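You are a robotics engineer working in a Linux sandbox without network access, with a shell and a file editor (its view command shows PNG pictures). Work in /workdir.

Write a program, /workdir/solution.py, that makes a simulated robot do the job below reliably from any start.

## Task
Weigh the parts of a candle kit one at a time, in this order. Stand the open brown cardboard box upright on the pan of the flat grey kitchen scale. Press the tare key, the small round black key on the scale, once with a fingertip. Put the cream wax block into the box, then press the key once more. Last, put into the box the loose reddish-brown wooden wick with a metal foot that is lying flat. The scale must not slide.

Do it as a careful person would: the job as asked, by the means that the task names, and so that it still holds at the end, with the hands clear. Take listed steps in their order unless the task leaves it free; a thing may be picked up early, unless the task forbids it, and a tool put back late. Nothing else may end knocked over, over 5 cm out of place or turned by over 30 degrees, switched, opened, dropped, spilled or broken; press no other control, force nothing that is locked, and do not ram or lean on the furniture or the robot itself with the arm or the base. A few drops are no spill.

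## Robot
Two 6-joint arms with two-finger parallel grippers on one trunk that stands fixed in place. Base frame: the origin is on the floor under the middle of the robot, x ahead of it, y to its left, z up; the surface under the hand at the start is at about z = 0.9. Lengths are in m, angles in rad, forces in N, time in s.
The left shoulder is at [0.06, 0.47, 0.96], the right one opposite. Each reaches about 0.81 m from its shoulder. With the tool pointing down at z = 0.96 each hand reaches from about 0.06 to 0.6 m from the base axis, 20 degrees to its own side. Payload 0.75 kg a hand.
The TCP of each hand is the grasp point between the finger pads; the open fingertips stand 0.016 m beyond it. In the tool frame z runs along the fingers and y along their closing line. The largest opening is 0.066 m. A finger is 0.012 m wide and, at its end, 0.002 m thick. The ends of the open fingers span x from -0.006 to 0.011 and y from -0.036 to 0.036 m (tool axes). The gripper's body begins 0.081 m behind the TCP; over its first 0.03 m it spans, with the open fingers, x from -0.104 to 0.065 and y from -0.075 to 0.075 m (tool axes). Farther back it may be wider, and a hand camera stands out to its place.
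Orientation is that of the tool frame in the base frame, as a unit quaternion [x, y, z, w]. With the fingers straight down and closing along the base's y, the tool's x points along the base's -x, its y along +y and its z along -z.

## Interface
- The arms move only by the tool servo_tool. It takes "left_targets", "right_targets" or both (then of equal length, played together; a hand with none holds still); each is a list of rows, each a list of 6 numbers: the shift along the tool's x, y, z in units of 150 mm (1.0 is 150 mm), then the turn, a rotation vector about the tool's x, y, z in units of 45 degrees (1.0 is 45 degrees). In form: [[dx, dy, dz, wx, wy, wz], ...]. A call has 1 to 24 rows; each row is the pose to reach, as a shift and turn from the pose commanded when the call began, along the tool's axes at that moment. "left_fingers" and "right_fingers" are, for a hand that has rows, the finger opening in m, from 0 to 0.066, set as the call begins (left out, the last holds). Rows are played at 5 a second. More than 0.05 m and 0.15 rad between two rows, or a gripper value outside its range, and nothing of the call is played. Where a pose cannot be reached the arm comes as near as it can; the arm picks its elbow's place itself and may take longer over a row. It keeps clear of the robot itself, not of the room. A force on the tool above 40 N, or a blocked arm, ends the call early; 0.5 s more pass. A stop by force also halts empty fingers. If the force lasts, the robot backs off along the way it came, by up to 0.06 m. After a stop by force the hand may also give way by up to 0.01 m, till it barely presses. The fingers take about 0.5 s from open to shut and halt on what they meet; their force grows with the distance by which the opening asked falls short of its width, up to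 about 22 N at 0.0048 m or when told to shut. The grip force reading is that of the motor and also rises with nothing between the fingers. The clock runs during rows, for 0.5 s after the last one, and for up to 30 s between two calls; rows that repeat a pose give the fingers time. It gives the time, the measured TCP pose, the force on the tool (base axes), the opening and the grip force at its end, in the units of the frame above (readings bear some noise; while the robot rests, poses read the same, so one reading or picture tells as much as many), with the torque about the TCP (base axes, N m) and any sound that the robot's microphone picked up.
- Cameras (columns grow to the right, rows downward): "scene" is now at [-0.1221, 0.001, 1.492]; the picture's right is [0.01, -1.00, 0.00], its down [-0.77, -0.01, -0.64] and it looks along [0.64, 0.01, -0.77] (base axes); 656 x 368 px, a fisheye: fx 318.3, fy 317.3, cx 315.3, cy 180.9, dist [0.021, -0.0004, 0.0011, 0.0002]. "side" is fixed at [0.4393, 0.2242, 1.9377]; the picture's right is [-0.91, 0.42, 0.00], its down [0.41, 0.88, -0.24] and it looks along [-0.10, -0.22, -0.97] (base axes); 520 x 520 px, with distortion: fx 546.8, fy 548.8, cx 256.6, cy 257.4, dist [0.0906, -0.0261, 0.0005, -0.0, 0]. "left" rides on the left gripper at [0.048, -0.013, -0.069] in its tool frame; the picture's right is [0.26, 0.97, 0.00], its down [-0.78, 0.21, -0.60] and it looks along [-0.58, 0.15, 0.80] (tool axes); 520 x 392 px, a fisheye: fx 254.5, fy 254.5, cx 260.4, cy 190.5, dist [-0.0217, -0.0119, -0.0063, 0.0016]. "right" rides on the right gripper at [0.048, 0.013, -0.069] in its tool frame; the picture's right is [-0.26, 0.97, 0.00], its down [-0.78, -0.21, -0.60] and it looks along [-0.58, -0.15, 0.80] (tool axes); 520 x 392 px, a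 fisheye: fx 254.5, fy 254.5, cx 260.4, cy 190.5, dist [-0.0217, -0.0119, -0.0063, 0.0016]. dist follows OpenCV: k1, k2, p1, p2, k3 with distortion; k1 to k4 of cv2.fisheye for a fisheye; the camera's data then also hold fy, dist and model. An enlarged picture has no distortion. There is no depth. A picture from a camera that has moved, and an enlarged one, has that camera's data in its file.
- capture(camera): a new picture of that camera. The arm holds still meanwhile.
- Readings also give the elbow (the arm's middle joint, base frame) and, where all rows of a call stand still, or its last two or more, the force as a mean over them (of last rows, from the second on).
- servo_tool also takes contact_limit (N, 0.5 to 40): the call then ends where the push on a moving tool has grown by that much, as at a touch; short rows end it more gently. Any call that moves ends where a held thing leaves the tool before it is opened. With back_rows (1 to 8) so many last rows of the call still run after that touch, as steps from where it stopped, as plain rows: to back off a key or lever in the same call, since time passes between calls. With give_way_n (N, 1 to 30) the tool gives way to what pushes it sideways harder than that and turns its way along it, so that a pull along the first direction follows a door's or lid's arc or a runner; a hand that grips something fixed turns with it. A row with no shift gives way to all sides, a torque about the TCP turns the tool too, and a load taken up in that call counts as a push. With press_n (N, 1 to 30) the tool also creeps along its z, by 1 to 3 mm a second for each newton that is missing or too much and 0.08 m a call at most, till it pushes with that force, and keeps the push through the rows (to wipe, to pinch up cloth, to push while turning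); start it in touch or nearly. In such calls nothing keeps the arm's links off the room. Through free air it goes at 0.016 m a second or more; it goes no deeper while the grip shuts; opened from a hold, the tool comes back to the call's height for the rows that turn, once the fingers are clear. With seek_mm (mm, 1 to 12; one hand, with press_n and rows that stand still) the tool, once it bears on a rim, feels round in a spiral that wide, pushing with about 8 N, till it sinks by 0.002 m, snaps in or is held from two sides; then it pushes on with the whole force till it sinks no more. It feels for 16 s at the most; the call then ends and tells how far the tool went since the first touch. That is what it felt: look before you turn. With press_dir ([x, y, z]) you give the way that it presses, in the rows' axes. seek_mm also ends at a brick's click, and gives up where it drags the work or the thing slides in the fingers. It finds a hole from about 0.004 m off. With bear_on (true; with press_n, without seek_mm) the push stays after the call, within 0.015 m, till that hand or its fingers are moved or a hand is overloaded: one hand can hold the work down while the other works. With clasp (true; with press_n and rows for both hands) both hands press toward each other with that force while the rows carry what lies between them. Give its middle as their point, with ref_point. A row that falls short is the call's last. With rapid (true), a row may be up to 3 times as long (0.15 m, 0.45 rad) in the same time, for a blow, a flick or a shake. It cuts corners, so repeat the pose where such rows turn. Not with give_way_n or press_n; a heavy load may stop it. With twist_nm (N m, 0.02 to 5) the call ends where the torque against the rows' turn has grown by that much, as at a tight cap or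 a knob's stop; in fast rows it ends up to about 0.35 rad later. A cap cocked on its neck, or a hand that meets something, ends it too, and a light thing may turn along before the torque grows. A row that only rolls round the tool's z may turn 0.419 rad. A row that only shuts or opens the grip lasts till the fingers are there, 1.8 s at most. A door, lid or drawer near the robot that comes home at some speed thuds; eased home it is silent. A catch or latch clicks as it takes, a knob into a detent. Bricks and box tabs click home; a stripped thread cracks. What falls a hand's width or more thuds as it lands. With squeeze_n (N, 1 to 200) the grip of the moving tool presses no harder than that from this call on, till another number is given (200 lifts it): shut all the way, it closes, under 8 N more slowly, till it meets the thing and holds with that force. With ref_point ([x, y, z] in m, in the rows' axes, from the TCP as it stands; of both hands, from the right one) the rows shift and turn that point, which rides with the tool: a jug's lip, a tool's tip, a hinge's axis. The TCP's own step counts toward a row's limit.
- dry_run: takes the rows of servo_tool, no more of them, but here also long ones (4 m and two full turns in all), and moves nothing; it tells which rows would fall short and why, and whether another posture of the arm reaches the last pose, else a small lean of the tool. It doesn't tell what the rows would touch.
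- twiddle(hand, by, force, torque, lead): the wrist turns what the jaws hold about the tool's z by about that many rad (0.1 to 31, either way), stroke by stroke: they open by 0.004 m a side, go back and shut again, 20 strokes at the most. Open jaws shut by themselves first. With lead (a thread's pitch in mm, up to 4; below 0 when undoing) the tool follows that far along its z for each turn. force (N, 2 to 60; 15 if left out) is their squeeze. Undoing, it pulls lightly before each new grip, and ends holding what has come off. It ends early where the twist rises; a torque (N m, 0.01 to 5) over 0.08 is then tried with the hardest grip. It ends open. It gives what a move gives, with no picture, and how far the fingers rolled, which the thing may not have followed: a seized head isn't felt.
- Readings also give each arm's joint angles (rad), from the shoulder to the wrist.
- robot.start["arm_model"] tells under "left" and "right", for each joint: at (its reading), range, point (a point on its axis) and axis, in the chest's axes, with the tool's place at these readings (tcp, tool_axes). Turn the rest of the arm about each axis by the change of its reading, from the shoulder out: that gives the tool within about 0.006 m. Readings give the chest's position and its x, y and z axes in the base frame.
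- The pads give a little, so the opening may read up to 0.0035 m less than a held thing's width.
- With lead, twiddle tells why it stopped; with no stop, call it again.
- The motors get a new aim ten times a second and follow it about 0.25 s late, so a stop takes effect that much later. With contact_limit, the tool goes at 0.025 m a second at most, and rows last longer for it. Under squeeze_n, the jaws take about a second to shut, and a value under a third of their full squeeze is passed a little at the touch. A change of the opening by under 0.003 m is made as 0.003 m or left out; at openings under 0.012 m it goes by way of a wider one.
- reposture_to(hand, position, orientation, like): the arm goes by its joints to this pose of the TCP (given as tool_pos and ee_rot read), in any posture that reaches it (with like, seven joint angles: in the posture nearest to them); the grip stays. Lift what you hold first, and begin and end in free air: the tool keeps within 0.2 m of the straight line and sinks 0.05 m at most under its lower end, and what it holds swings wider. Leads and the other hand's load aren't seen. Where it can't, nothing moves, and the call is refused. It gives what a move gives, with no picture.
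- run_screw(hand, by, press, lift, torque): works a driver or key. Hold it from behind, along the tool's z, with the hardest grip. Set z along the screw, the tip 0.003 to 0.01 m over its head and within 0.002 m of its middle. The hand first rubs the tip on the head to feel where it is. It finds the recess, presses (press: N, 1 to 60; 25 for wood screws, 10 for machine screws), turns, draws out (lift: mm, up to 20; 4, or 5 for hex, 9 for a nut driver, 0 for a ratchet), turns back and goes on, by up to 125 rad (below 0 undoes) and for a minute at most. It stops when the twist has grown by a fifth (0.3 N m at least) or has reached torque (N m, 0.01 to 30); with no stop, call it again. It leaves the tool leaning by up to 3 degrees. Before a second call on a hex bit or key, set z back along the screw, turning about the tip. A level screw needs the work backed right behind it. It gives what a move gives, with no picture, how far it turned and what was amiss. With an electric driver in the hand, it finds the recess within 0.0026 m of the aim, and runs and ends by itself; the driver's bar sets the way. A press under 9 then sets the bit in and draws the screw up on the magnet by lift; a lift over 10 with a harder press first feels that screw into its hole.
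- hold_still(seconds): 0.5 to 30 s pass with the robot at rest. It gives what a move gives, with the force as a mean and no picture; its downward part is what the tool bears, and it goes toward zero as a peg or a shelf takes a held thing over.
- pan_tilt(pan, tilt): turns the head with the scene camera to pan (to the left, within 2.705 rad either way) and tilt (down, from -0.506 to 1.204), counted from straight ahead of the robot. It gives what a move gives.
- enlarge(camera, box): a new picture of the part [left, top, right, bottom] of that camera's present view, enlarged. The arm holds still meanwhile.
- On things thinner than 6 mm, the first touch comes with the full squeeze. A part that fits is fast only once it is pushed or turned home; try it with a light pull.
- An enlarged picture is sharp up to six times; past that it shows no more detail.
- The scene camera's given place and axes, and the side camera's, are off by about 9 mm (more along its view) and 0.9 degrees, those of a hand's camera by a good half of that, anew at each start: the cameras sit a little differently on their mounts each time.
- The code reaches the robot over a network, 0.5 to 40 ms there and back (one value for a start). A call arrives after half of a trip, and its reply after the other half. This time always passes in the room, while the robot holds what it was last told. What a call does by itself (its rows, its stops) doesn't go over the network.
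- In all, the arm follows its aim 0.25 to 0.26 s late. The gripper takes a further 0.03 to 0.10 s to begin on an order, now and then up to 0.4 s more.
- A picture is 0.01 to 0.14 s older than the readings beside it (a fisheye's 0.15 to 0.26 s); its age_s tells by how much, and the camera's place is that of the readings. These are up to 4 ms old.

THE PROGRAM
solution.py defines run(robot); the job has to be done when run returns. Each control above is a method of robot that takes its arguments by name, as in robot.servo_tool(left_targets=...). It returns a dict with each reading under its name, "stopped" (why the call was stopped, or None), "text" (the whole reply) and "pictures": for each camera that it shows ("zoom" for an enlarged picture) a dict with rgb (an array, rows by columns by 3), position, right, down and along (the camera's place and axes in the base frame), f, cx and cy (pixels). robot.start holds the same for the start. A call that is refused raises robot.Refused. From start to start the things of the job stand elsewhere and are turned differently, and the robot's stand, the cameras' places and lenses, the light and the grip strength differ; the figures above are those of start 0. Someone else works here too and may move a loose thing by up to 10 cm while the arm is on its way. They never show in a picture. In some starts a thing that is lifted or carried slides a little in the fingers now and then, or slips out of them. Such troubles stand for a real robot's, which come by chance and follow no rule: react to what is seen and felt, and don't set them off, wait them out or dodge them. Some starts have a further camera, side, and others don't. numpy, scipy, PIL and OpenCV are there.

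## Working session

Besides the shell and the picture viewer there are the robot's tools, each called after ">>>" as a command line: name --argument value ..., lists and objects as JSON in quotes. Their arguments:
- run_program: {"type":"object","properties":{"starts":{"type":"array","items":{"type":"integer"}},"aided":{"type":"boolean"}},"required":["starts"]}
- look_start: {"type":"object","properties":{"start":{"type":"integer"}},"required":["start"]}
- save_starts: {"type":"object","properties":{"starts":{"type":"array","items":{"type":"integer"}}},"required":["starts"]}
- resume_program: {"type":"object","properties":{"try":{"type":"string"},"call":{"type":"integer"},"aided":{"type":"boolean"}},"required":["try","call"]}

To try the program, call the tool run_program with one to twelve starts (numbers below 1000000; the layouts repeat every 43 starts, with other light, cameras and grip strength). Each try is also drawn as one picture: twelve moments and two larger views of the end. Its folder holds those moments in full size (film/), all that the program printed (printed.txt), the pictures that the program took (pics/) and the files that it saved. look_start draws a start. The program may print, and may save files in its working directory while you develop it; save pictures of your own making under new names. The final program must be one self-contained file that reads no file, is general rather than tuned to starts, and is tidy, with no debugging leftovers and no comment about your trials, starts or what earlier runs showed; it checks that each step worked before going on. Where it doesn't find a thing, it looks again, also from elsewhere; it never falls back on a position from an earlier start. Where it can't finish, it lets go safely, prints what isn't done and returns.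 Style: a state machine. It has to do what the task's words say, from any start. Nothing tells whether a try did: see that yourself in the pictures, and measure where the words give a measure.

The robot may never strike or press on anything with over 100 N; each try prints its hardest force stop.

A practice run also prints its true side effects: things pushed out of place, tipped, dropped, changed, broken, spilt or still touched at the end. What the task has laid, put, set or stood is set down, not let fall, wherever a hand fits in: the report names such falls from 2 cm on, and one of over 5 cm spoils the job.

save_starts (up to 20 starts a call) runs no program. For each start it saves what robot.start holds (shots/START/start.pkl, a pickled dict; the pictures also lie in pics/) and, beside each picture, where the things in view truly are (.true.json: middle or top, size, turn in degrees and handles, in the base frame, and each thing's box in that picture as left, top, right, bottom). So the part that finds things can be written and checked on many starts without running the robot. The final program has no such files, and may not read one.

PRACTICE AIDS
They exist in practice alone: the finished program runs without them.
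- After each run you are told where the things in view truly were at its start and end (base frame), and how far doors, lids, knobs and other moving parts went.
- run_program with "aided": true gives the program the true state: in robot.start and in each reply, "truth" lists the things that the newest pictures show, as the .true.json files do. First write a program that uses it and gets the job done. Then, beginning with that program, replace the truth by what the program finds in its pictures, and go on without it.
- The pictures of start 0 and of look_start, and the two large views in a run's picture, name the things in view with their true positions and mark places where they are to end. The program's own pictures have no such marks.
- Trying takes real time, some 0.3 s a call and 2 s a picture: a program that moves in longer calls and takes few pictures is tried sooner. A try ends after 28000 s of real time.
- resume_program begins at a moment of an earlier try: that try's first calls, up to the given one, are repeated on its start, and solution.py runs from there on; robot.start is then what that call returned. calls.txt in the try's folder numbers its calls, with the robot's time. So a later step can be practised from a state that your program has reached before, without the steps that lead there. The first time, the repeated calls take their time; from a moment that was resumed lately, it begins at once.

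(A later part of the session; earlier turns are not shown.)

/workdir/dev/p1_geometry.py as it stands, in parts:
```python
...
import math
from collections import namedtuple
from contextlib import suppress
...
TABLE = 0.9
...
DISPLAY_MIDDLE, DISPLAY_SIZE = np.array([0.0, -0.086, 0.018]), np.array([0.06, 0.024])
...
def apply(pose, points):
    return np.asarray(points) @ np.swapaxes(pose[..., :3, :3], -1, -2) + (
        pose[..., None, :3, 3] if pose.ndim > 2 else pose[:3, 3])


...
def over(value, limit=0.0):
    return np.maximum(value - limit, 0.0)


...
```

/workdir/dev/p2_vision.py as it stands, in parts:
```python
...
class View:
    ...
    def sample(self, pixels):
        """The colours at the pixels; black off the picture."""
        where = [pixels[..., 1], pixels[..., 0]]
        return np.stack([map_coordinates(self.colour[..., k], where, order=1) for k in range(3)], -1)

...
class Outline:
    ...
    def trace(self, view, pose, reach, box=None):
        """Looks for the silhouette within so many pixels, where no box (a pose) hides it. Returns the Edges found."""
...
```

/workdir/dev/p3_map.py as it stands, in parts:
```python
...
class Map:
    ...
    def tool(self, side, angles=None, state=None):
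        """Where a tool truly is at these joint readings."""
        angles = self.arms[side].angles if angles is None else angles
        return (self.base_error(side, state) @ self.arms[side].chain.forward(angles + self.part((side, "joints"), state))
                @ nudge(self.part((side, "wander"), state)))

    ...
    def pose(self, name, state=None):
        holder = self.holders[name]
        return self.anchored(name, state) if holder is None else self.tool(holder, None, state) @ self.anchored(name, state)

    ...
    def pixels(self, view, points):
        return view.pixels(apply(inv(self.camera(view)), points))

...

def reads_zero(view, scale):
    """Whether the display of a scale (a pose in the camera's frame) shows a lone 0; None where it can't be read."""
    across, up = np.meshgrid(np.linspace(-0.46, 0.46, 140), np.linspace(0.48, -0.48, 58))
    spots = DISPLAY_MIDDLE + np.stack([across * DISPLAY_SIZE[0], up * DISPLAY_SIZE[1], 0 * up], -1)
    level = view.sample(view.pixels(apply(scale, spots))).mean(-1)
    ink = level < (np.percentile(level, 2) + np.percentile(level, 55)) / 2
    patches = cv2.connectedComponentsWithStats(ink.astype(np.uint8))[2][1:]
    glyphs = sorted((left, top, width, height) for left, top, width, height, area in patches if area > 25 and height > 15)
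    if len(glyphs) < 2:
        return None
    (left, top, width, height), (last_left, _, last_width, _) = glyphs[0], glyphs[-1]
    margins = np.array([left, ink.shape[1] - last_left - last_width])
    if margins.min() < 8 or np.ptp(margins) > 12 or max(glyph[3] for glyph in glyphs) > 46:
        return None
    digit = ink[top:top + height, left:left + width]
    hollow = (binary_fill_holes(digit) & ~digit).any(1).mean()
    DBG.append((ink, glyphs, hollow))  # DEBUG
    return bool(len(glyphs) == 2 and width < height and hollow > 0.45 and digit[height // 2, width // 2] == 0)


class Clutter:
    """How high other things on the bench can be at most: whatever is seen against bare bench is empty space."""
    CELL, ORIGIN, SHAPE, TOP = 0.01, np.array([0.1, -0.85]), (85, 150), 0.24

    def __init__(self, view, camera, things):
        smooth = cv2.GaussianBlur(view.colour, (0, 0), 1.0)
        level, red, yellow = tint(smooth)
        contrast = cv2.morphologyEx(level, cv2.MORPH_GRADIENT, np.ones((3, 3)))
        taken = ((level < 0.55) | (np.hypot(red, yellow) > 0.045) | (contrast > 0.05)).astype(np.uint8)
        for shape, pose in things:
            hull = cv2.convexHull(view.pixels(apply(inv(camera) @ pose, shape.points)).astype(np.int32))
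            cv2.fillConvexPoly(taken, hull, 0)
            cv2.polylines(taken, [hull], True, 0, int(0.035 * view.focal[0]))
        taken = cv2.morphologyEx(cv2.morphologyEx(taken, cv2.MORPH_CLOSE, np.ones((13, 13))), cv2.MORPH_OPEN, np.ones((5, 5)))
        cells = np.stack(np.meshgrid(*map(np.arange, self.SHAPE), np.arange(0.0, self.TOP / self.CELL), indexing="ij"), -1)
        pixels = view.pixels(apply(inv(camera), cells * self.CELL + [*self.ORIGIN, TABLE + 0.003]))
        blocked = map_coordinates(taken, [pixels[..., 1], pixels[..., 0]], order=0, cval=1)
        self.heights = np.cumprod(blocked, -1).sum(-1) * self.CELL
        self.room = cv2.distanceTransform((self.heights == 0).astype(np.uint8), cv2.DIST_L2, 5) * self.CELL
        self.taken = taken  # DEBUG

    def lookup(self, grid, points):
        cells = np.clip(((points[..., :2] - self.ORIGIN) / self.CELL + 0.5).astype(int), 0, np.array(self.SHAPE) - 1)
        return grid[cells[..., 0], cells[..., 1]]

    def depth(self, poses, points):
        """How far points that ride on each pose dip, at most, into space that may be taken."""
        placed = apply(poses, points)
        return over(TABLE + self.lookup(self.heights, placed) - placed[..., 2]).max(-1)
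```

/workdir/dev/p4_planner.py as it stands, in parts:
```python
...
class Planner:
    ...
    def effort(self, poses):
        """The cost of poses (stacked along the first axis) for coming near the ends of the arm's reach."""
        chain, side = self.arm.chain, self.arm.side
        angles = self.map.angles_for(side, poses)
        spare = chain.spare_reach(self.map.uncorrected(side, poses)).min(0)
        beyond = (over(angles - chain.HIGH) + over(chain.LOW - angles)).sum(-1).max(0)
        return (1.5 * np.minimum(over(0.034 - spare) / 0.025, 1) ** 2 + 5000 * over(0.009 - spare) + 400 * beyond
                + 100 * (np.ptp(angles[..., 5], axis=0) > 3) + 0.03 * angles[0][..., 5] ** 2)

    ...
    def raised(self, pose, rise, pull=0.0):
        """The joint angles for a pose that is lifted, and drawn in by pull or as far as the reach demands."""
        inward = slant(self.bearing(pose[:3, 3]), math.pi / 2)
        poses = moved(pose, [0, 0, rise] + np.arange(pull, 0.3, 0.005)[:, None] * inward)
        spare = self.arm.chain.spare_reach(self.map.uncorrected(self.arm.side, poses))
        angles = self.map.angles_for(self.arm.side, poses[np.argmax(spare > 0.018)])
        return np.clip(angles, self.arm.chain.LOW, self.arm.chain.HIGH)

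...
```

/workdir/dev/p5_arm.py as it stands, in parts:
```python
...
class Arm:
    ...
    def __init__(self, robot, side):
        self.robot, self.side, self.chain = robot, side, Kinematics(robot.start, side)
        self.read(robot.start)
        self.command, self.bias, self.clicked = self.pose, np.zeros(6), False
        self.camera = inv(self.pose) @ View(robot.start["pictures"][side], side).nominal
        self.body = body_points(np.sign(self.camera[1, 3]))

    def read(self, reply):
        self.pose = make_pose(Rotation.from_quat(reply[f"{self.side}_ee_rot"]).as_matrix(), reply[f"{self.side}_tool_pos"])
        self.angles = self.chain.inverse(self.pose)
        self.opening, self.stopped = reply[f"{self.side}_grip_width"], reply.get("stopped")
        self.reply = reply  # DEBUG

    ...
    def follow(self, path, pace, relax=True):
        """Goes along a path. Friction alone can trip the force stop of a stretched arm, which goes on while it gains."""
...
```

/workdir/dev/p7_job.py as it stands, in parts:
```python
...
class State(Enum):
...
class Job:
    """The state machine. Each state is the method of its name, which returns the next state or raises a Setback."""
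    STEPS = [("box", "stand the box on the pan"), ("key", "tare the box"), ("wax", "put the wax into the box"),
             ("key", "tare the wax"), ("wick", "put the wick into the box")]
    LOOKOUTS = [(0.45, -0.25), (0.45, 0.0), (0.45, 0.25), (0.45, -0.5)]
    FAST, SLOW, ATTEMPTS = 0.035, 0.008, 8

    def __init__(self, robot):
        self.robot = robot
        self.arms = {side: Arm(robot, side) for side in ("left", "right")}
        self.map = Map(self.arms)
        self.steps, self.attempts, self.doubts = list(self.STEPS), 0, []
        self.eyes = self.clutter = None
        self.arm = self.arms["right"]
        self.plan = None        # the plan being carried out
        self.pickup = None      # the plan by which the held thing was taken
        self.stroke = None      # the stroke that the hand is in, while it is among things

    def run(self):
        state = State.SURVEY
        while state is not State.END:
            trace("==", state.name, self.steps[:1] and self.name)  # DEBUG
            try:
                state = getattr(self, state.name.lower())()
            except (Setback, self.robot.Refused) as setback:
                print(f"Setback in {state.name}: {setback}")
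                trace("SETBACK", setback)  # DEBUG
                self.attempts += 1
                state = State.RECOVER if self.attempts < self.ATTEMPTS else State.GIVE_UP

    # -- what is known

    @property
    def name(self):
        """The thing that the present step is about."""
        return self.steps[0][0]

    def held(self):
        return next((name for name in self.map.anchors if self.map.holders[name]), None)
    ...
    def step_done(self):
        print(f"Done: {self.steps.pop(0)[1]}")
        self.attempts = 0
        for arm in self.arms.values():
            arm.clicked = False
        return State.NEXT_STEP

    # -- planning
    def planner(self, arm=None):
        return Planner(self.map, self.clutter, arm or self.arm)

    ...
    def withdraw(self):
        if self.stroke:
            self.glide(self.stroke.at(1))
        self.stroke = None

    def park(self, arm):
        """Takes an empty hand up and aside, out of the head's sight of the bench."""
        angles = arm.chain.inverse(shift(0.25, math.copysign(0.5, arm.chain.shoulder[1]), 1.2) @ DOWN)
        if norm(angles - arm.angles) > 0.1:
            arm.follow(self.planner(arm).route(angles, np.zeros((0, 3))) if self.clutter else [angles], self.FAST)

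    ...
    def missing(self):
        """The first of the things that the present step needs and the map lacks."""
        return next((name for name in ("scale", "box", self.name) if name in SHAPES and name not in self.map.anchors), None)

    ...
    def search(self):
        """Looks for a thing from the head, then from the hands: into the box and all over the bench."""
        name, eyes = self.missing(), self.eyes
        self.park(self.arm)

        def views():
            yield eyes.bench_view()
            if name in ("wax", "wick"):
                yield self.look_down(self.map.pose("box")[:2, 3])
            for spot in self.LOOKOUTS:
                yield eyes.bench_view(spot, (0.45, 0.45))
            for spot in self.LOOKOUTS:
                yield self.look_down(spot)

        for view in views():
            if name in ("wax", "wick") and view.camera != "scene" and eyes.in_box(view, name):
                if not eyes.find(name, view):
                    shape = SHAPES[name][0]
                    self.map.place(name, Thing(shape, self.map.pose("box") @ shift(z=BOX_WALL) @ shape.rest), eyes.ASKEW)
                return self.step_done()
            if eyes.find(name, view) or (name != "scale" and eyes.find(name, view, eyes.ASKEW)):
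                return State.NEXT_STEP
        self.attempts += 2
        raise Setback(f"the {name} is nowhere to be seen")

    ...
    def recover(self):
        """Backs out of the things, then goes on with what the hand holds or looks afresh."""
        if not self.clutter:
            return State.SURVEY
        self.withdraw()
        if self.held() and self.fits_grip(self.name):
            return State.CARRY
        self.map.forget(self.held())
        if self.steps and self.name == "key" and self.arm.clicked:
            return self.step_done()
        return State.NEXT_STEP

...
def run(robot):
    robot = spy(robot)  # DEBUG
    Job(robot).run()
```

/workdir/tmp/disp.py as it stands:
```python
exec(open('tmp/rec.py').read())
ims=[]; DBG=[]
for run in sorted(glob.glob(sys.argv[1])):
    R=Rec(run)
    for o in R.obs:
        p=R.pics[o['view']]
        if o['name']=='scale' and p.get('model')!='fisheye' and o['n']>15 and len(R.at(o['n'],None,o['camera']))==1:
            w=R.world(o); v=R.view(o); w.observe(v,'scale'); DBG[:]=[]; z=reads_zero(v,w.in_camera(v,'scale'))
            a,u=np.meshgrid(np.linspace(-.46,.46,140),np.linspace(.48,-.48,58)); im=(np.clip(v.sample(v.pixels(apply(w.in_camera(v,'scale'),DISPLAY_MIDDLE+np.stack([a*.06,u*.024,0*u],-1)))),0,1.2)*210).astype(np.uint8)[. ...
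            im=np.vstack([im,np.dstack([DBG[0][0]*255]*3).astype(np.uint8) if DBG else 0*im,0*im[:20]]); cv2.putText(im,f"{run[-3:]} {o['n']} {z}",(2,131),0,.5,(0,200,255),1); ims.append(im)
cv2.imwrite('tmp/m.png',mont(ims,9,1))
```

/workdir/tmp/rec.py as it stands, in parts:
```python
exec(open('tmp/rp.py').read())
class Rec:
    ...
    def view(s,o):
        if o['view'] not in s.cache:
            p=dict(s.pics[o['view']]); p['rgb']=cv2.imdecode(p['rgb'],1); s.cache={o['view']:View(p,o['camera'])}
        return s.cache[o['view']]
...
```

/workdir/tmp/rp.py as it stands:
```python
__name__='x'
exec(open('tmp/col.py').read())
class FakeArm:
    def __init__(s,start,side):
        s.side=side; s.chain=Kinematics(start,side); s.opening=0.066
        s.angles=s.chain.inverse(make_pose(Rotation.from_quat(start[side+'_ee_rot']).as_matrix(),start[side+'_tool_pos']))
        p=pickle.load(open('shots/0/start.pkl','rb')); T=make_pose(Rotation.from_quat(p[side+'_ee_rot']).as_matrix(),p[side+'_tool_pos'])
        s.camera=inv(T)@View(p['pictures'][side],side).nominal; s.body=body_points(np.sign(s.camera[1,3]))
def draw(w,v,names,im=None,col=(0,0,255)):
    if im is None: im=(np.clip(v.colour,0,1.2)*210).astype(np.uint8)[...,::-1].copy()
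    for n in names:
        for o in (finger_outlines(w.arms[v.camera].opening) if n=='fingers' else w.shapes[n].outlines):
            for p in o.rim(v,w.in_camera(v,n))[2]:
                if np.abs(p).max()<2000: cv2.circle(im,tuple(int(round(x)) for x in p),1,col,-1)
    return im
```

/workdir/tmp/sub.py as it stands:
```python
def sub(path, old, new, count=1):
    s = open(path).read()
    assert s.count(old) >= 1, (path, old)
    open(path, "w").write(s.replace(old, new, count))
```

View /workdir/tmp/m.png

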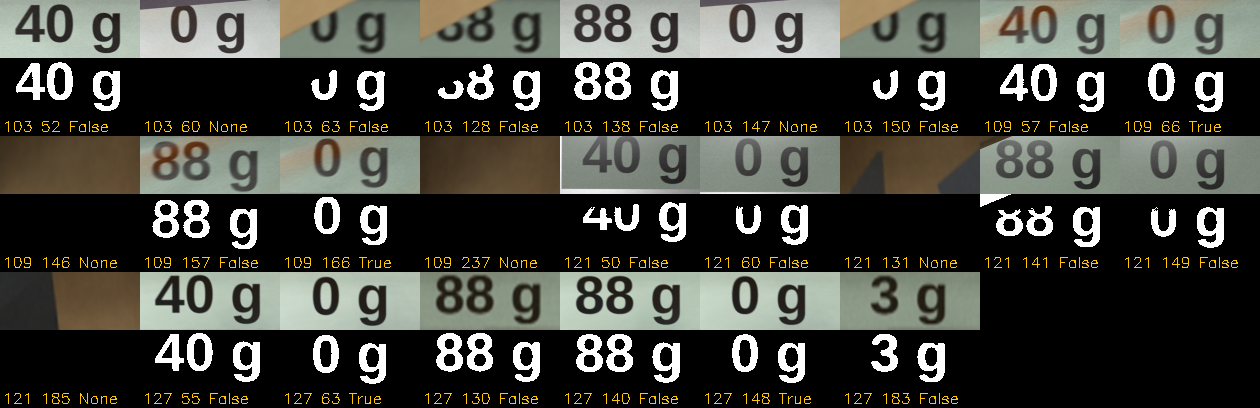

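```bash
cd /workdir; python3 - <<'EOF'
exec(open('tmp/sub.py').read())
s=open('dev/p3_map.py').read()
a=s.index('def reads_zero'); b=s.index('class Clutter')
s=s[:a]+'''def reads_zero(view, scale):
    """Whether a scale (a pose in the camera's frame) shows "0 g", by the four strokes that the display's midline crosses.

    None where there is no centred text to be seen."""
    across, up = np.meshgrid(np.linspace(-0.44, 0.44, 130), [-0.01, 0.02, 0.05])
    spots = DISPLAY_MIDDLE + np.stack([across * DISPLAY_SIZE[0], up * DISPLAY_SIZE[1], 0 * up], -1)
    level = view.sample(view.pixels(apply(scale, spots)))[..., 1].mean(0)
    blank = np.percentile(level, 75)
    ink = level < 0.45 * level.min() + 0.55 * blank
    borders = across[0, np.flatnonzero(np.diff(ink))]
    if level.min() > 0.75 * blank or ink[0] or ink[-1] or len(borders) < 6 or abs(borders[0] + borders[-1]) > 0.1:
        return None
    return bool(len(borders) == 8 and borders[-1] - borders[0] < 0.58)


'''+s[b:]
open('dev/p3_map.py','w').write(s)
sub('dev/p1_geometry.py','from collections import namedtuple','from collections import Counter, namedtuple')
P='dev/p7_job.py'
sub(P,'FAST, SLOW, ATTEMPTS = 0.035, 0.008, 8','FAST, SLOW, MOST_VISITS = 0.035, 0.008, 8')
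sub(P,'self.steps, self.attempts, self.doubts = list(self.STEPS), 0, []','self.steps, self.doubts = list(self.STEPS), []')
s=open(P).read()
a=s.index('    def run(self):'); b=s.index('    # -- what is known')
s=s[:a]+'''    def run(self):
        state, visits = State.SURVEY, Counter()
        while state is not State.END:
            visits[state, len(self.steps)] += state is not State.NEXT_STEP
            if visits[state, len(self.steps)] > self.MOST_VISITS:
                state = State.GIVE_UP
            trace("==", state.name, self.steps[:1] and self.name)  # DEBUG
            try:
                state = getattr(self, state.name.lower())()
            except Exception as setback:
                print(f"Setback in {state.name}: {setback}")
                trace("SETBACK", setback, "" if isinstance(setback, Setback) else __import__("traceback").format_exc())  # DEBUG
                state = State.END if state is State.GIVE_UP else State.RECOVER

'''+s[b:]
open(P,'w').write(s)
sub(P,'''        self.attempts = 0
        for arm in self.arms.values():
            arm.clicked = False
''','''        for arm in self.arms.values():
            arm.clicked, arm.shunned = False, []
''')
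sub(P,'''        self.attempts += 2
''','')
sub(P,'''            self.attempts += 1
            return State.NEXT_STEP if self.attempts < self.ATTEMPTS else State.GIVE_UP
''','''            return State.NEXT_STEP
''')
sub(P,'''            return State.SURVEY
        self.withdraw()
''','''            return State.SURVEY
        self.arm.shunned.append(self.map.tool(self.arm.side))
        self.withdraw()
''')
sub(P,'''        name, eyes = self.missing(), self.eyes
        self.park(self.arm)
''','''        name, eyes, tool = self.missing(), self.eyes, self.map.tool(self.arm.side)
        self.arm.follow([self.planner().raised(tool, over(TABLE + 0.16 - tool[2, 3]))], self.FAST)
        self.park(self.arm)
''')
sub('dev/p5_arm.py','''        self.command, self.bias, self.clicked = self.pose, np.zeros(6), False
''','''        self.command, self.bias, self.clicked = self.pose, np.zeros(6), False
        self.shunned = []       # tool poses at which the present step has met a setback
''')
sub('dev/p4_planner.py','''        """The cost of poses (stacked along the first axis) for coming near the ends of the arm's reach."""''','''        """The cost of poses (stacked along the first axis) for nearing the ends of the arm's reach, or a shunned pose."""''')
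sub('dev/p4_planner.py','''        return (1.5 *''','''        likeness = sum(np.exp(-((poses[0] - pose) ** 2 * [3, 3, 3, 15]).sum((-2, -1))) for pose in self.arm.shunned)
        return (1.5 *''')
sub('dev/p4_planner.py','+ 0.03 * angles[0][..., 5] ** 2)','+ 0.03 * angles[0][..., 5] ** 2 + 3 * likeness)')
sub('tmp/rp.py','s.opening=0.066','s.opening=0.066; s.shunned=[]')
EOF
grep -n "attempts\|ATTEMPTS" dev/p*.py; python3 tmp/disp.py 'runs/016_*'; ./build.sh
```

```text
1680 solution.py
```

View /workdir/tmp/m.png

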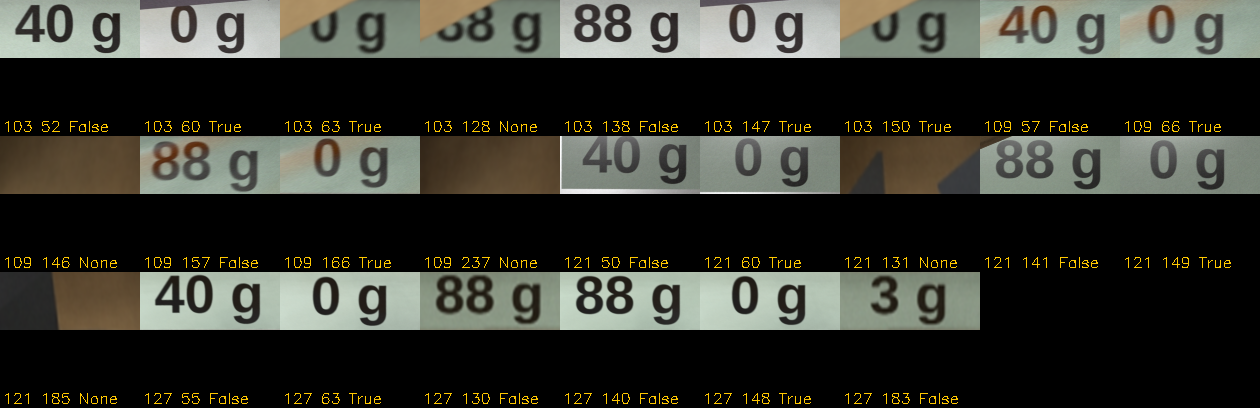

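>>> run_program --starts '[123,126,98,91,110,100,96,128]' --aided true

```text
start 123: the program ran to its end; ended at 649 s after 387 calls; force stops 4, the hardest at 40 N; side effects: wax block was dropped, not set down; picture: runs/017_start123/film.png
truly, at the start (base frame, m): open gift box middle [0.466, 0.237, 0.945], turned -80.0 degrees; kitchen scale pan top [0.514, -0.011, 0.918], turned -95.0 degrees; kitchen scale tare button middle [0.406, -0.057, 0.919], slid to -0.0 (shut 0.0, open 0.002); wax block middle [0.708, -0.234, 0.914], turned -86.0 degrees; spare wooden wick middle [0.544, -0.2, 0.904], turned -90.0 degrees; kitchen scale middle [0.496, -0.009, 0.909], turned -95.0 degrees
truly, at the end (base frame, m): open gift box middle [0.516, -0.01, 0.963], turned -95.0 degrees; kitchen scale pan top [0.514, -0.011, 0.918], turned -95.0 degrees; kitchen scale tare button middle [0.406, -0.057, 0.919], slid to -0.0 (shut 0.0, open 0.002); wax block middle [0.665, -0.354, 0.928], turned -126.0 degrees; spare wooden wick middle [0.544, -0.2, 0.904], turned -90.0 degrees; kitchen scale middle [0.496, -0.009, 0.909], turned -95.0 degrees
truly, parts that move: kitchen scale tare button slides from 0 (shut) to 2 (open) mm: -0 at the start, -0 to 2 on the way, -0 at the end; wax tap turns from 0 (shut) to 90 (open) degrees: 0 at the start, 0 to 0 on the way, 0 at the end; wick drawer slides from 0 (shut) to 360 (open) mm: 0 at the start, 0 to 0 on the way, 0 at the end; melter switch turns from 0 (shut) to 50 (open) degrees: -0 at the start, -0 to -0 on the way, -0 at the end; melter heat dial turns from 0 (shut) to 180 (open) degrees: 0 at the start, 0 to 0 on the way, 0 at the end; ink pad lid turns from 0 (shut) to 180 (open)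 degrees: 180 at the start, 180 to 180 on the way, 180 at the end; small candle wick turns from -85 (shut) to 68 (open) degrees: 0 at the start, 0 to 0 on the way, 0 at the end; mould drawer slides from 0 (shut) to 360 (open) mm: 0 at the start, 0 to 0 on the way, 0 at the end
Done: stand the box on the pan
Done: tare the box
Setback in CARRY: the right arm was stopped (stopped in row 12 (right hand): the held thing left the tool; the commanded pose is now the measured one)
Setback in SEARCH: the wax is nowhere to be seen
Setback in SEARCH: the wax is nowhere to be seen
Setback in SEARCH: the wax is nowhere to be seen
Setback in SEARCH: the wax is nowhere to be seen
Setback in SEARCH: the wax is nowhere to be seen
Setback in SEARCH: the wax is nowhere to be seen
Setback in SEARCH: the wax is nowhere to be seen
Setback in SEARCH: the wax is nowhere to be seen
Not done: put the wax into the box
Not done: tare the wax
Not done: put the wick into the box

start 126: the program ran to its end; ended at 585 s after 250 calls; force stops 0; side effects: none; picture: runs/017_start126/film.png
truly, at the start (base frame, m): open gift box middle [0.47, 0.242, 0.945], turned -80.0 degrees; kitchen scale pan top [0.554, -0.001, 0.918], turned 89.0 degrees; kitchen scale tare button middle [0.659, 0.052, 0.919], slid to -0.0 (shut 0.0, open 0.002); wax block middle [0.629, -0.178, 0.914], turned -147.0 degrees; spare wooden wick middle [0.494, -0.2, 0.904], turned -90.0 degrees; kitchen scale middle [0.572, -0.001, 0.909], turned 89.0 degrees; thank-you card middle [0.605, -0.475, 0.9], turned -96.0 degrees; ink pad middle [0.599, -0.345, 0.907], turned -90.0 degrees; mould drawer middle [0.503, -0.46, 0.775], slid to 0.0 (shut 0.0, open 0.36)
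truly, at the end (base frame, m): open gift box middle [0.556, -0.003, 0.963], turned -91.0 degrees; kitchen scale pan top [0.554, -0.001, 0.918], turned 89.0 degrees; kitchen scale tare button middle [0.659, 0.052, 0.919], slid to -0.0 (shut 0.0, open 0.002); wax block middle [0.572, -0.021, 0.936], turned -14.0 degrees; spare wooden wick middle [0.557, 0.019, 0.942], turned 48.0 degrees; kitchen scale middle [0.572, -0.001, 0.909], turned 89.0 degrees
truly, parts that move: kitchen scale tare button slides from 0 (shut) to 2 (open) mm: -0 at the start, -0 to 2 on the way, -0 at the end; mould drawer slides from 0 (shut) to 360 (open) mm: 0 at the start, 0 to 0 on the way, 0 at the end; wax tap turns from 0 (shut) to 90 (open) degrees: 0 at the start, 0 to 0 on the way, 0 at the end; melter switch turns from 0 (shut) to 50 (open) degrees: -0 at the start, -0 to -0 on the way, -0 at the end; melter heat dial turns from 0 (shut) to 180 (open) degrees: 0 at the start, 0 to 0 on the way, 0 at the end; wick drawer slides from 0 (shut) to 360 (open) mm: 0 at the start, 0 to 0 on the way, 0 at the end; fragrance pump slides from 0 (shut) to 13 (open) mm: -0 at the start, -0 to -0 on the way, -0 at the end; ink pad lid turns from 0 (shut) to 180 (open) degrees: 180 at the start, 180 to 180 on the way, 180 at the end
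Done: stand the box on the pan
Setback in AIM_AT_KEY: something is in the way of the left hand
Done: stand the box on the pan
Setback in PRESS_KEY: something is in the way of the left hand
Done: tare the box
Done: put the wax into the box
Done: tare the wax
Done: put the wick into the box

start 98: the program ran to its end; ended at 300 s after 154 calls; force stops 0; side effects: none; picture: runs/017_start98/film.png
truly, at the start (base frame, m): open gift box middle [0.489, 0.237, 0.945], turned -21.0 degrees; kitchen scale pan top [0.553, 0.017, 0.918], turned -106.0 degrees; kitchen scale tare button middle [0.438, -0.008, 0.919], slid to -0.0 (shut 0.0, open 0.002); wax block middle [0.709, -0.183, 0.914], turned -145.0 degrees; spare wooden wick middle [0.544, -0.2, 0.904], turned -90.0 degrees; kitchen scale middle [0.536, 0.022, 0.909], turned -106.0 degrees; thank-you card middle [0.655, -0.475, 0.9], turned -96.0 degrees; ink pad middle [0.649, -0.345, 0.907], turned -90.0 degrees
truly, at the end (base frame, m): open gift box middle [0.556, 0.02, 0.963], turned -15.0 degrees; kitchen scale pan top [0.553, 0.017, 0.918], turned -106.0 degrees; kitchen scale tare button middle [0.438, -0.008, 0.919], slid to -0.0 (shut 0.0, open 0.002); wax block middle [0.559, 0.035, 0.936], turned -107.0 degrees; spare wooden wick middle [0.553, 0.019, 0.95], turned -163.0 degrees; kitchen scale middle [0.536, 0.022, 0.909], turned -106.0 degrees
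truly, parts that move: kitchen scale tare button slides from 0 (shut) to 2 (open) mm: -0 at the start, -0 to 2 on the way, -0 at the end; wax tap turns from 0 (shut) to 90 (open) degrees: 0 at the start, 0 to 0 on the way, 0 at the end; melter switch turns from 0 (shut) to 50 (open) degrees: -0 at the start, -0 to -0 on the way, -0 at the end; melter heat dial turns from 0 (shut) to 180 (open) degrees: 0 at the start, 0 to 0 on the way, 0 at the end; wick drawer slides from 0 (shut) to 360 (open) mm: 0 at the start, 0 to 0 on the way, 0 at the end; ink pad lid turns from 0 (shut) to 180 (open) degrees: 180 at the start, 180 to 180 on the way, 180 at the end; fourth pin of the small stand slides from -10 (shut) to 15 (open) mm: 0 at the start, 0 to 0 on the way, 0 at the end; small candle wick turns from -85 (shut) to 68 (open) degrees: 0 at the start, 0 to 0 on the way, 0 at the end
Done: stand the box on the pan
Done: tare the box
Done: put the wax into the box
Done: tare the wax
Done: put the wick into the box

start 91: the program ran to its end; ended at 382 s after 206 calls; force stops 0; side effects: none; picture: runs/017_start91/film.png
truly, at the start (base frame, m): open gift box middle [0.516, 0.192, 0.945], turned -100.0 degrees; kitchen scale pan top [0.508, 0.02, 0.918], turned -90.0 degrees; kitchen scale tare button middle [0.404, -0.035, 0.919], slid to -0.0 (shut 0.0, open 0.002); wax block middle [0.44, -0.233, 0.914], turned -125.0 degrees; spare wooden wick middle [0.444, -0.15, 0.904], turned -90.0 degrees; kitchen scale middle [0.49, 0.02, 0.909], turned -90.0 degrees; thank-you card middle [0.555, -0.425, 0.9], turned -96.0 degrees; ink pad middle [0.549, -0.295, 0.907], turned -90.0 degrees; mould drawer middle [0.453, -0.41, 0.775],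 slid to 0.0 (shut 0.0, open 0.36); small flat lid mould middle [0.623, -0.58, 0.905], turned -90.0 degrees; wick drawer middle [0.453, 0.17, 0.775], slid to 0.0 (shut 0.0, open 0.36); small candle middle [0.688, -0.503, 0.933], turned 10.0 degrees; ink pad lid middle [0.622, -0.295, 0.903], turned to 180.0 degrees (shut 0.0, open 180.0)
truly, at the end (base frame, m): open gift box middle [0.507, 0.019, 0.963], turned -91.0 degrees; kitchen scale pan top [0.508, 0.02, 0.918], turned -90.0 degrees; kitchen scale tare button middle [0.404, -0.035, 0.919], slid to -0.0 (shut 0.0, open 0.002); wax block middle [0.514, 0.034, 0.936], turned -98.0 degrees; spare wooden wick middle [0.505, 0.026, 0.958], turned 75.0 degrees; kitchen scale middle [0.49, 0.02, 0.909], turned -90.0 degrees; thank-you card middle [0.555, -0.425, 0.9], turned -96.0 degrees
truly, parts that move: kitchen scale tare button slides from 0 (shut) to 2 (open) mm: -0 at the start, -0 to 2 on the way, -0 at the end; mould drawer slides from 0 (shut) to 360 (open) mm: 0 at the start, 0 to 0 on the way, 0 at the end; wick drawer slides from 0 (shut) to 360 (open) mm: 0 at the start, 0 to 0 on the way, 0 at the end; ink pad lid turns from 0 (shut) to 180 (open) degrees: 180 at the start, 180 to 180 on the way, 180 at the end; wax tap turns from 0 (shut) to 90 (open) degrees: 0 at the start, 0 to 0 on the way, 0 at the end; melter heat dial turns from 0 (shut) to 180 (open) degrees: 0 at the start, 0 to 0 on the way, 0 at the end; fragrance pump slides from 0 (shut) to 13 (open) mm: -0 at the start, -0 to -0 on the way, -0 at the end; fourth pin of the small stand slides from -10 (shut) to 15 (open) mm: 0 at the start, 0 to 0 on the way, 0 at the end
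Done: stand the box on the pan
Setback in PRESS_KEY: the key did not answer
Setback in PRESS_KEY: the key did not answer
Setback in AIM_AT_KEY: the box is not where it was
Done: tare the box
Done: put the wax into the box
Done: tare the wax
Done: put the wick into the box

start 110: the program ran to its end; ended at 402 s after 188 calls; force stops 0; side effects: none; picture: runs/017_start110/film.png
truly, at the start (base frame, m): open gift box middle [0.417, 0.231, 0.945], turned -36.0 degrees; kitchen scale pan top [0.508, 0.02, 0.918], turned -90.0 degrees; kitchen scale tare button middle [0.404, -0.035, 0.919], slid to -0.0 (shut 0.0, open 0.002); wax block middle [0.587, -0.148, 0.914], turned 148.0 degrees; spare wooden wick middle [0.444, -0.15, 0.904], turned -90.0 degrees; kitchen scale middle [0.49, 0.02, 0.909], turned -90.0 degrees; thank-you card middle [0.555, -0.425, 0.9], turned -96.0 degrees; ink pad middle [0.549, -0.295, 0.907], turned -90.0 degrees; mould drawer middle [0.453, -0.41, 0.775], slid to 0.0 (shut 0.0, open 0.36); small flat lid mould middle [0.623, -0.58, 0.905], turned -90.0 degrees; wick drawer middle [0.453, 0.17, 0.775], slid to 0.0 (shut 0.0, open 0.36); ink pad lid middle [0.622, -0.295, 0.903], turned to 180.0 degrees (shut 0.0, open 180.0); small candle middle [0.688, -0.503, 0.933], turned 10.0 degrees
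truly, at the end (base frame, m): open gift box middle [0.511, 0.021, 0.963], turned -90.0 degrees; kitchen scale pan top [0.508, 0.02, 0.918], turned -90.0 degrees; kitchen scale tare button middle [0.404, -0.035, 0.919], slid to -0.0 (shut 0.0, open 0.002); wax block middle [0.528, 0.017, 0.936], turned -3.0 degrees; spare wooden wick middle [0.509, 0.021, 0.958], turned 94.0 degrees; kitchen scale middle [0.49, 0.02, 0.909], turned -90.0 degrees; thank-you card middle [0.555, -0.425, 0.9], turned -96.0 degrees
truly, parts that move: kitchen scale tare button slides from 0 (shut) to 2 (open) mm: -0 at the start, -0 to 2 on the way, -0 at the end; mould drawer slides from 0 (shut) to 360 (open) mm: 0 at the start, 0 to 0 on the way, 0 at the end; wick drawer slides from 0 (shut) to 360 (open) mm: 0 at the start, 0 to 0 on the way, 0 at the end; ink pad lid turns from 0 (shut) to 180 (open) degrees: 180 at the start, 180 to 180 on the way, 180 at the end; wax tap turns from 0 (shut) to 90 (open) degrees: 0 at the start, 0 to 0 on the way, 0 at the end; melter heat dial turns from 0 (shut) to 180 (open) degrees: 0 at the start, 0 to 0 on the way, 0 at the end; melter switch turns from 0 (shut) to 50 (open) degrees: -0 at the start, -0 to -0 on the way, -0 at the end; small spray bottle trigger turns from 0 (shut) to 20 (open) degrees: -0 at the start, -0 to -0 on the way, -0 at the end
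Done: stand the box on the pan
Done: tare the box
Done: put the wax into the box
Done: tare the wax
Done: put the wick into the box

start 100: the program ran to its end; ended at 321 s after 149 calls; force stops 0; side effects: none; picture: runs/017_start100/film.png
truly, at the start (base frame, m): open gift box middle [0.412, 0.22, 0.945], turned 47.0 degrees; kitchen scale pan top [0.558, -0.08, 0.918], turned -90.0 degrees; kitchen scale tare button middle [0.454, -0.135, 0.919], slid to -0.0 (shut 0.0, open 0.002); wax block middle [0.671, -0.262, 0.914], turned 140.0 degrees; spare wooden wick middle [0.494, -0.25, 0.904], turned -90.0 degrees; kitchen scale middle [0.54, -0.08, 0.909], turned -90.0 degrees
truly, at the end (base frame, m): open gift box middle [0.555, -0.076, 0.963], turned -91.0 degrees; kitchen scale pan top [0.558, -0.08, 0.918], turned -90.0 degrees; kitchen scale tare button middle [0.454, -0.135, 0.919], slid to -0.0 (shut 0.0, open 0.002); wax block middle [0.567, -0.071, 0.936], turned 179.0 degrees; spare wooden wick middle [0.554, -0.095, 0.95], turned 119.0 degrees; kitchen scale middle [0.54, -0.08, 0.909], turned -90.0 degrees
truly, parts that move: kitchen scale tare button slides from 0 (shut) to 2 (open) mm: -0 at the start, -0 to 2 on the way, -0 at the end; wax tap turns from 0 (shut) to 90 (open) degrees: 0 at the start, 0 to 0 on the way, 0 at the end; wick drawer slides from 0 (shut) to 360 (open) mm: 0 at the start, 0 to 0 on the way, 0 at the end; melter heat dial turns from 0 (shut) to 180 (open) degrees: 0 at the start, 0 to 0 on the way, 0 at the end; melter switch turns from 0 (shut) to 50 (open) degrees: -0 at the start, -0 to -0 on the way, -0 at the end; ink pad lid turns from 0 (shut) to 180 (open) degrees: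 180 at the start, 180 to 180 on the way, 180 at the end; mould drawer slides from 0 (shut) to 360 (open) mm: 0 at the start, 0 to 0 on the way, 0 at the end; small spray bottle trigger turns from 0 (shut) to 20 (open) degrees: -0 at the start, -0 to -0 on the way, -0 at the end
Done: stand the box on the pan
Done: tare the box
Done: put the wax into the box
Done: tare the wax
Done: put the wick into the box

start 96: the program ran to its end; ended at 311 s after 155 calls; force stops 0; side effects: none; picture: runs/017_start96/film.png
truly, at the start (base frame, m): open gift box middle [0.485, 0.261, 0.945], turned -157.0 degrees; kitchen scale pan top [0.496, -0.048, 0.918], turned 89.0 degrees; kitchen scale tare button middle [0.6, 0.006, 0.919], slid to -0.0 (shut 0.0, open 0.002); wax block middle [0.666, -0.22, 0.914], turned -107.0 degrees; spare wooden wick middle [0.544, -0.2, 0.904], turned -90.0 degrees; kitchen scale middle [0.514, -0.048, 0.909], turned 89.0 degrees; thank-you card middle [0.655, -0.475, 0.9], turned -96.0 degrees; ink pad middle [0.649, -0.345, 0.907], turned -90.0 degrees
truly, at the end (base frame, m): open gift box middle [0.496, -0.05, 0.963], turned 180.0 degrees; kitchen scale pan top [0.496, -0.048, 0.918], turned 90.0 degrees; kitchen scale tare button middle [0.6, 0.006, 0.919], slid to -0.0 (shut 0.0, open 0.002); wax block middle [0.51, -0.048, 0.936], turned -179.0 degrees; spare wooden wick middle [0.491, -0.044, 0.95], turned 51.0 degrees; kitchen scale middle [0.514, -0.048, 0.909], turned 90.0 degrees
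truly, parts that move: kitchen scale tare button slides from 0 (shut) to 2 (open) mm: -0 at the start, -0 to 2 on the way, -0 at the end; wax tap turns from 0 (shut) to 90 (open) degrees: 0 at the start, 0 to 0 on the way, 0 at the end; wick drawer slides from 0 (shut) to 360 (open) mm: 0 at the start, 0 to 0 on the way, 0 at the end; melter heat dial turns from 0 (shut) to 180 (open) degrees: 0 at the start, 0 to 0 on the way, 0 at the end; melter switch turns from 0 (shut) to 50 (open) degrees: -0 at the start, -0 to -0 on the way, -0 at the end; ink pad lid turns from 0 (shut) to 180 (open) degrees: 180 at the start, 180 to 180 on the way, 180 at the end; fragrance pump slides from 0 (shut) to 13 (open) mm: -0 at the start, -0 to -0 on the way, -0 at the end; mould drawer slides from 0 (shut) to 360 (open) mm: 0 at the start, 0 to 0 on the way, 0 at the end
Done: stand the box on the pan
Done: tare the box
Done: put the wax into the box
Done: tare the wax
Done: put the wick into the box

start 128: the program ran to its end; ended at 336 s after 173 calls; force stops 0; side effects: none; picture: runs/017_start128/film.png
truly, at the start (base frame, m): open gift box middle [0.437, 0.248, 0.945], turned 25.0 degrees; kitchen scale pan top [0.48, -0.029, 0.918], turned 77.0 degrees; kitchen scale tare button middle [0.594, 0.001, 0.919], slid to -0.0 (shut 0.0, open 0.002); wax block middle [0.508, -0.284, 0.914], turned -7.0 degrees; spare wooden wick middle [0.494, -0.2, 0.904], turned -90.0 degrees; kitchen scale middle [0.498, -0.033, 0.909], turned 77.0 degrees; thank-you card middle [0.605, -0.475, 0.9], turned -96.0 degrees; ink pad middle [0.599, -0.345, 0.907], turned -90.0 degrees; mould drawer middle [0.503, -0.46, 0.775], slid to 0.0 (shut 0.0, open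 0.36)
truly, at the end (base frame, m): open gift box middle [0.482, -0.034, 0.963], turned -12.0 degrees; kitchen scale pan top [0.48, -0.029, 0.918], turned 77.0 degrees; kitchen scale tare button middle [0.594, 0.001, 0.919], slid to -0.0 (shut 0.0, open 0.002); wax block middle [0.486, -0.027, 0.936], turned -102.0 degrees; spare wooden wick middle [0.475, -0.045, 0.95], turned 118.0 degrees; kitchen scale middle [0.498, -0.033, 0.909], turned 77.0 degrees
truly, parts that move: kitchen scale tare button slides from 0 (shut) to 2 (open) mm: -0 at the start, -0 to 2 on the way, -0 at the end; mould drawer slides from 0 (shut) to 360 (open) mm: 0 at the start, 0 to 0 on the way, 0 at the end; wax tap turns from 0 (shut) to 90 (open) degrees: 0 at the start, 0 to 0 on the way, 0 at the end; wick drawer slides from 0 (shut) to 360 (open) mm: 0 at the start, 0 to 0 on the way, 0 at the end; melter heat dial turns from 0 (shut) to 180 (open) degrees: 0 at the start, 0 to 0 on the way, 0 at the end; melter switch turns from 0 (shut) to 50 (open) degrees: -0 at the start, -0 to -0 on the way, -0 at the end; ink pad lid turns from 0 (shut) to 180 (open) degrees: 180 at the start, 180 to 180 on the way, 180 at the end; fragrance pump slides from 0 (shut) to 13 (open) mm: -0 at the start, -0 to -0 on the way, -0 at the end
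Done: stand the box on the pan
Done: tare the box
Setback in CARRY: the right arm was stopped (stopped in row 6 (right hand): the held thing left the tool; the commanded pose is now the measured one)
Done: put the wax into the box
Done: tare the wax
Done: put the wick into the box
```

```bash
cd /workdir; python3 tmp/sm.py runs/017_*
```

```text
017_start100 AP.box:l6.4/52/54 CA.box:l4.7/55 AI.key:r0.1/9 dr=F click dr=T AP.wax:r5.2/46/31 f14 CA.wax:r3.2/31 f15 ds=F AI.key:r0.1/10 dr=F click dr=T AP.wick:r2.1/7/47 f13 CA.wick:r1.7/48 f13 MOVED@L196 SET_DOWN wick wax [1. 1. 0.] tilt 0 ds=F
   miss xy90 1 z90 3 zmax 6 pan ['5.1 5.7'] nofit {'box': 7, 'scale': 1, 'wick': 2}
017_start110 AP.box:l0.5/29/29 CA.box:l0.1/28 AI.key:r0.1/11 dr=F click dr=T AP.wax:r2.3/30/30 RELAY CA.wax:r0.9/31 AP.wax:l4.6/32/33 f16 CA.wax:l3.6/33 f16 ds=F AI.key:r0.1/7 dr=F click dr=T AP.wick:r2.4/12/53 f14 CA.wick:r1.9/57 f14 ds=F
   miss xy90 2 z90 4 zmax 6 pan ['8.5 4.2'] nofit {'wick': 3, 'box': 4, 'wax': 1}
017_start123 AP.box:l0.8/37/37 CA.box:l0.1/35 AI.key:r0.1/7 dr=F click dr=T AP.wax:r24.0/51/50 RELAY stop stop stop stop CA.wax:r1.2/49 [L111 82 stopped in row 12 (right hand): the held thing left the tool; the commanded pose is now the measured one []] [L112 CARRY wax: the right arm was stopped (stopped in row 12 (right ] MOVED@L116 SEARCH wax wax [ -33. -125. -27.] tilt 0 SE.wax:r0.7/36 SE.wax:r0.0/25 SE.wax:l0.3/31 SE.wax:l0.0/25 SE.wax:r0.0/25 [L170 SEARCH wax: the wax is nowhere to be seen ] SE.wax:r0.7/36 SE.wax:r0.1/25 SE.wax:l0.3/31 SE.wax:l0.0/25 SE.wax:r0.1/25 [L224 SEARCH wax: the wax is nowhere to be seen ] SE.wax:r0.7/36 SE.wax:r0.1/25 SE.wax:l0.3/31 SE.wax:l0.0/25 SE.wax:r0.1/26 [L282 SEARCH wax: the wax is nowhere to be seen ] SE.wax:r0.8/36 SE.wax:r0.1/25 SE.wax:l0.3/31 SE.wax:l0.0/25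 SE.wax:r0.1/26 [L337 SEARCH wax: the wax is nowhere to be seen ] SE.wax:r0.8/36 SE.wax:r0.2/26 SE.wax:l0.3/31 SE.wax:l0.0/25 SE.wax:r0.3/25 [L394 SEARCH wax: the wax is nowhere to be seen ] SE.wax:r0.8/36 SE.wax:r0.3/22 SE.wax:l0.3/31 SE.wax:l0.0/25 SE.wax:r0.3/18 [L453 SEARCH wax: the wax is nowhere to be seen ] SE.wax:r0.8/36 SE.wax:r0.4/26 SE.wax:l0.3/31 SE.wax:l0.0/25 SE.wax:r0.9/20 [L505 SEARCH wax: the wax is nowhere to be seen ] SE.wax:r0.8/36 SE.wax:r0.4/26 SE.wax:l0.3/31 SE.wax:l0.0/25 SE.wax:r1.0/26 [L558 SEARCH wax: the wax is nowhere to be seen ]
   miss xy90 2 z90 4 zmax 10 pan ['8.9 5.'] nofit {'box': 6, 'wax': 148, 'scale': 3}
017_start126 AP.box:l1.6/45/45 CA.box:l0.5/39 AI.key:l4.5/60 MOVED@L67 AIM_AT_KEY key box [31. 19. 0.] tilt 0 [L72 AIM_AT_KEY key: something is in the way of the left hand ] AI.key:l5.2/54 MOVED@L79 AIM_AT_KEY key box [-11. -3.  0.] tilt 0 AP.box:l1.5/45/45 CA.box:l0.2/42 AI.key:l3.9/59 dl=F [L151 PRESS_KEY key: something is in the way of the left hand ] AI.key:l4.9/55 dl=F click dl=N ds=N AP.wax:r2.7/31/31 RELAY CA.wax:r2.2/27 AP.wax:l10.3/19/45 f20 CA.wax:l7.1/45 f19 ds=N AI.key:l3.6/59 dl=F click dl=T AP.wick:r3.7/2/52 f14 CA.wick:r2.9/56 f14 ds=N
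   miss xy90 2 z90 7 zmax 46 pan ['-7.3 -13.3'] nofit {'scale': 3, 'box': 7, 'wax': 3, 'wick': 3}
017_start128 AP.box:l0.8/35/35 CA.box:l0.1/35 AI.key:l3.8/59 dl=F click dl=T AP.wax:r2.7/6/34 f16 CA.wax:r1.4/30 f9 [L105 77 stopped in row 6 (right hand): the held thing left the tool; the commanded pose is now the measured one []] [L106 CARRY wax: the right arm was stopped (stopped in row 6 (right h] MOVED@L110 SEARCH wax wax [ 6. -1. -45.] tilt 0 AP.wax:r3.8/5/32 f15 CA.wax:r1.6/27 f9 ds=N AI.key:l3.1/59 dl=F click dl=T AP.wick:r1.4/15/38 f12 CA.wick:r1.0/39 f9 ds=N
   miss xy90 1 z90 3 zmax 7 pan ['5.7 4.3'] nofit {'box': 9, 'wax': 2, 'wick': 2}
017_start91 AP.box:l0.4/25/25 CA.box:l0.1/26 AI.key:r0.1/8 dr=N dr=N ds=F [L81 PRESS_KEY key: the key did not answer ] AI.key:r0.1/8 dr=N dr=N ds=F [L106 PRESS_KEY key: the key did not answer ] AI.key:r0.1/8 [L114 AIM_AT_KEY key: the box is not where it was ] AI.key:r0.1/8 dr=F click dr=T AP.wax:r4.3/30/30 f16 CA.wax:r5.4/33 f18 MOVED@L187 CHECK_PLACE wax box [-1. -1. 0.] tilt 0 ds=F AI.key:r0.1/10 dr=F click dr=T AP.wick:r2.4/7/46 f12 CA.wick:r2.1/47 f13 MOVED@L259 SET_DOWN wick wax [0. 1. 0.] tilt 0 ds=F
   miss xy90 2 z90 4 zmax 7 pan ['10.   6.6'] nofit {'box': 10, 'wax': 3, 'wick': 4}
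017_start96 AP.box:l1.4/42/42 CA.box:l0.0/41 AI.key:l2.4/58 dl=F click dl=T AP.wax:r8.3/40/24 f11 CA.wax:r1.8/30 f10 ds=N AI.key:l2.2/57 dl=F click dl=T AP.wick:r1.6/7/42 f12 CA.wick:r1.5/37 f10 ds=N
   miss xy90 1 z90 3 zmax 5 pan ['8.9 6.6'] nofit {'box': 4, 'wax': 1, 'scale': 2, 'wick': 1}
017_start98 AP.box:l0.8/36/36 CA.box:l0.2/36 AI.key:r0.2/13 dr=F click dr=N ds=T AP.wax:r10.2/42/43 f21 CA.wax:r8.8/44 f21 ds=F AI.key:r0.2/15 dr=F click dr=T AP.wick:r3.8/7/55 f16 CA.wick:r3.0/57 f15 ds=F
   miss xy90 2 z90 5 zmax 7 pan ['7.3 4.6'] nofit {'box': 4, 'scale': 1, 'wick': 1}
```

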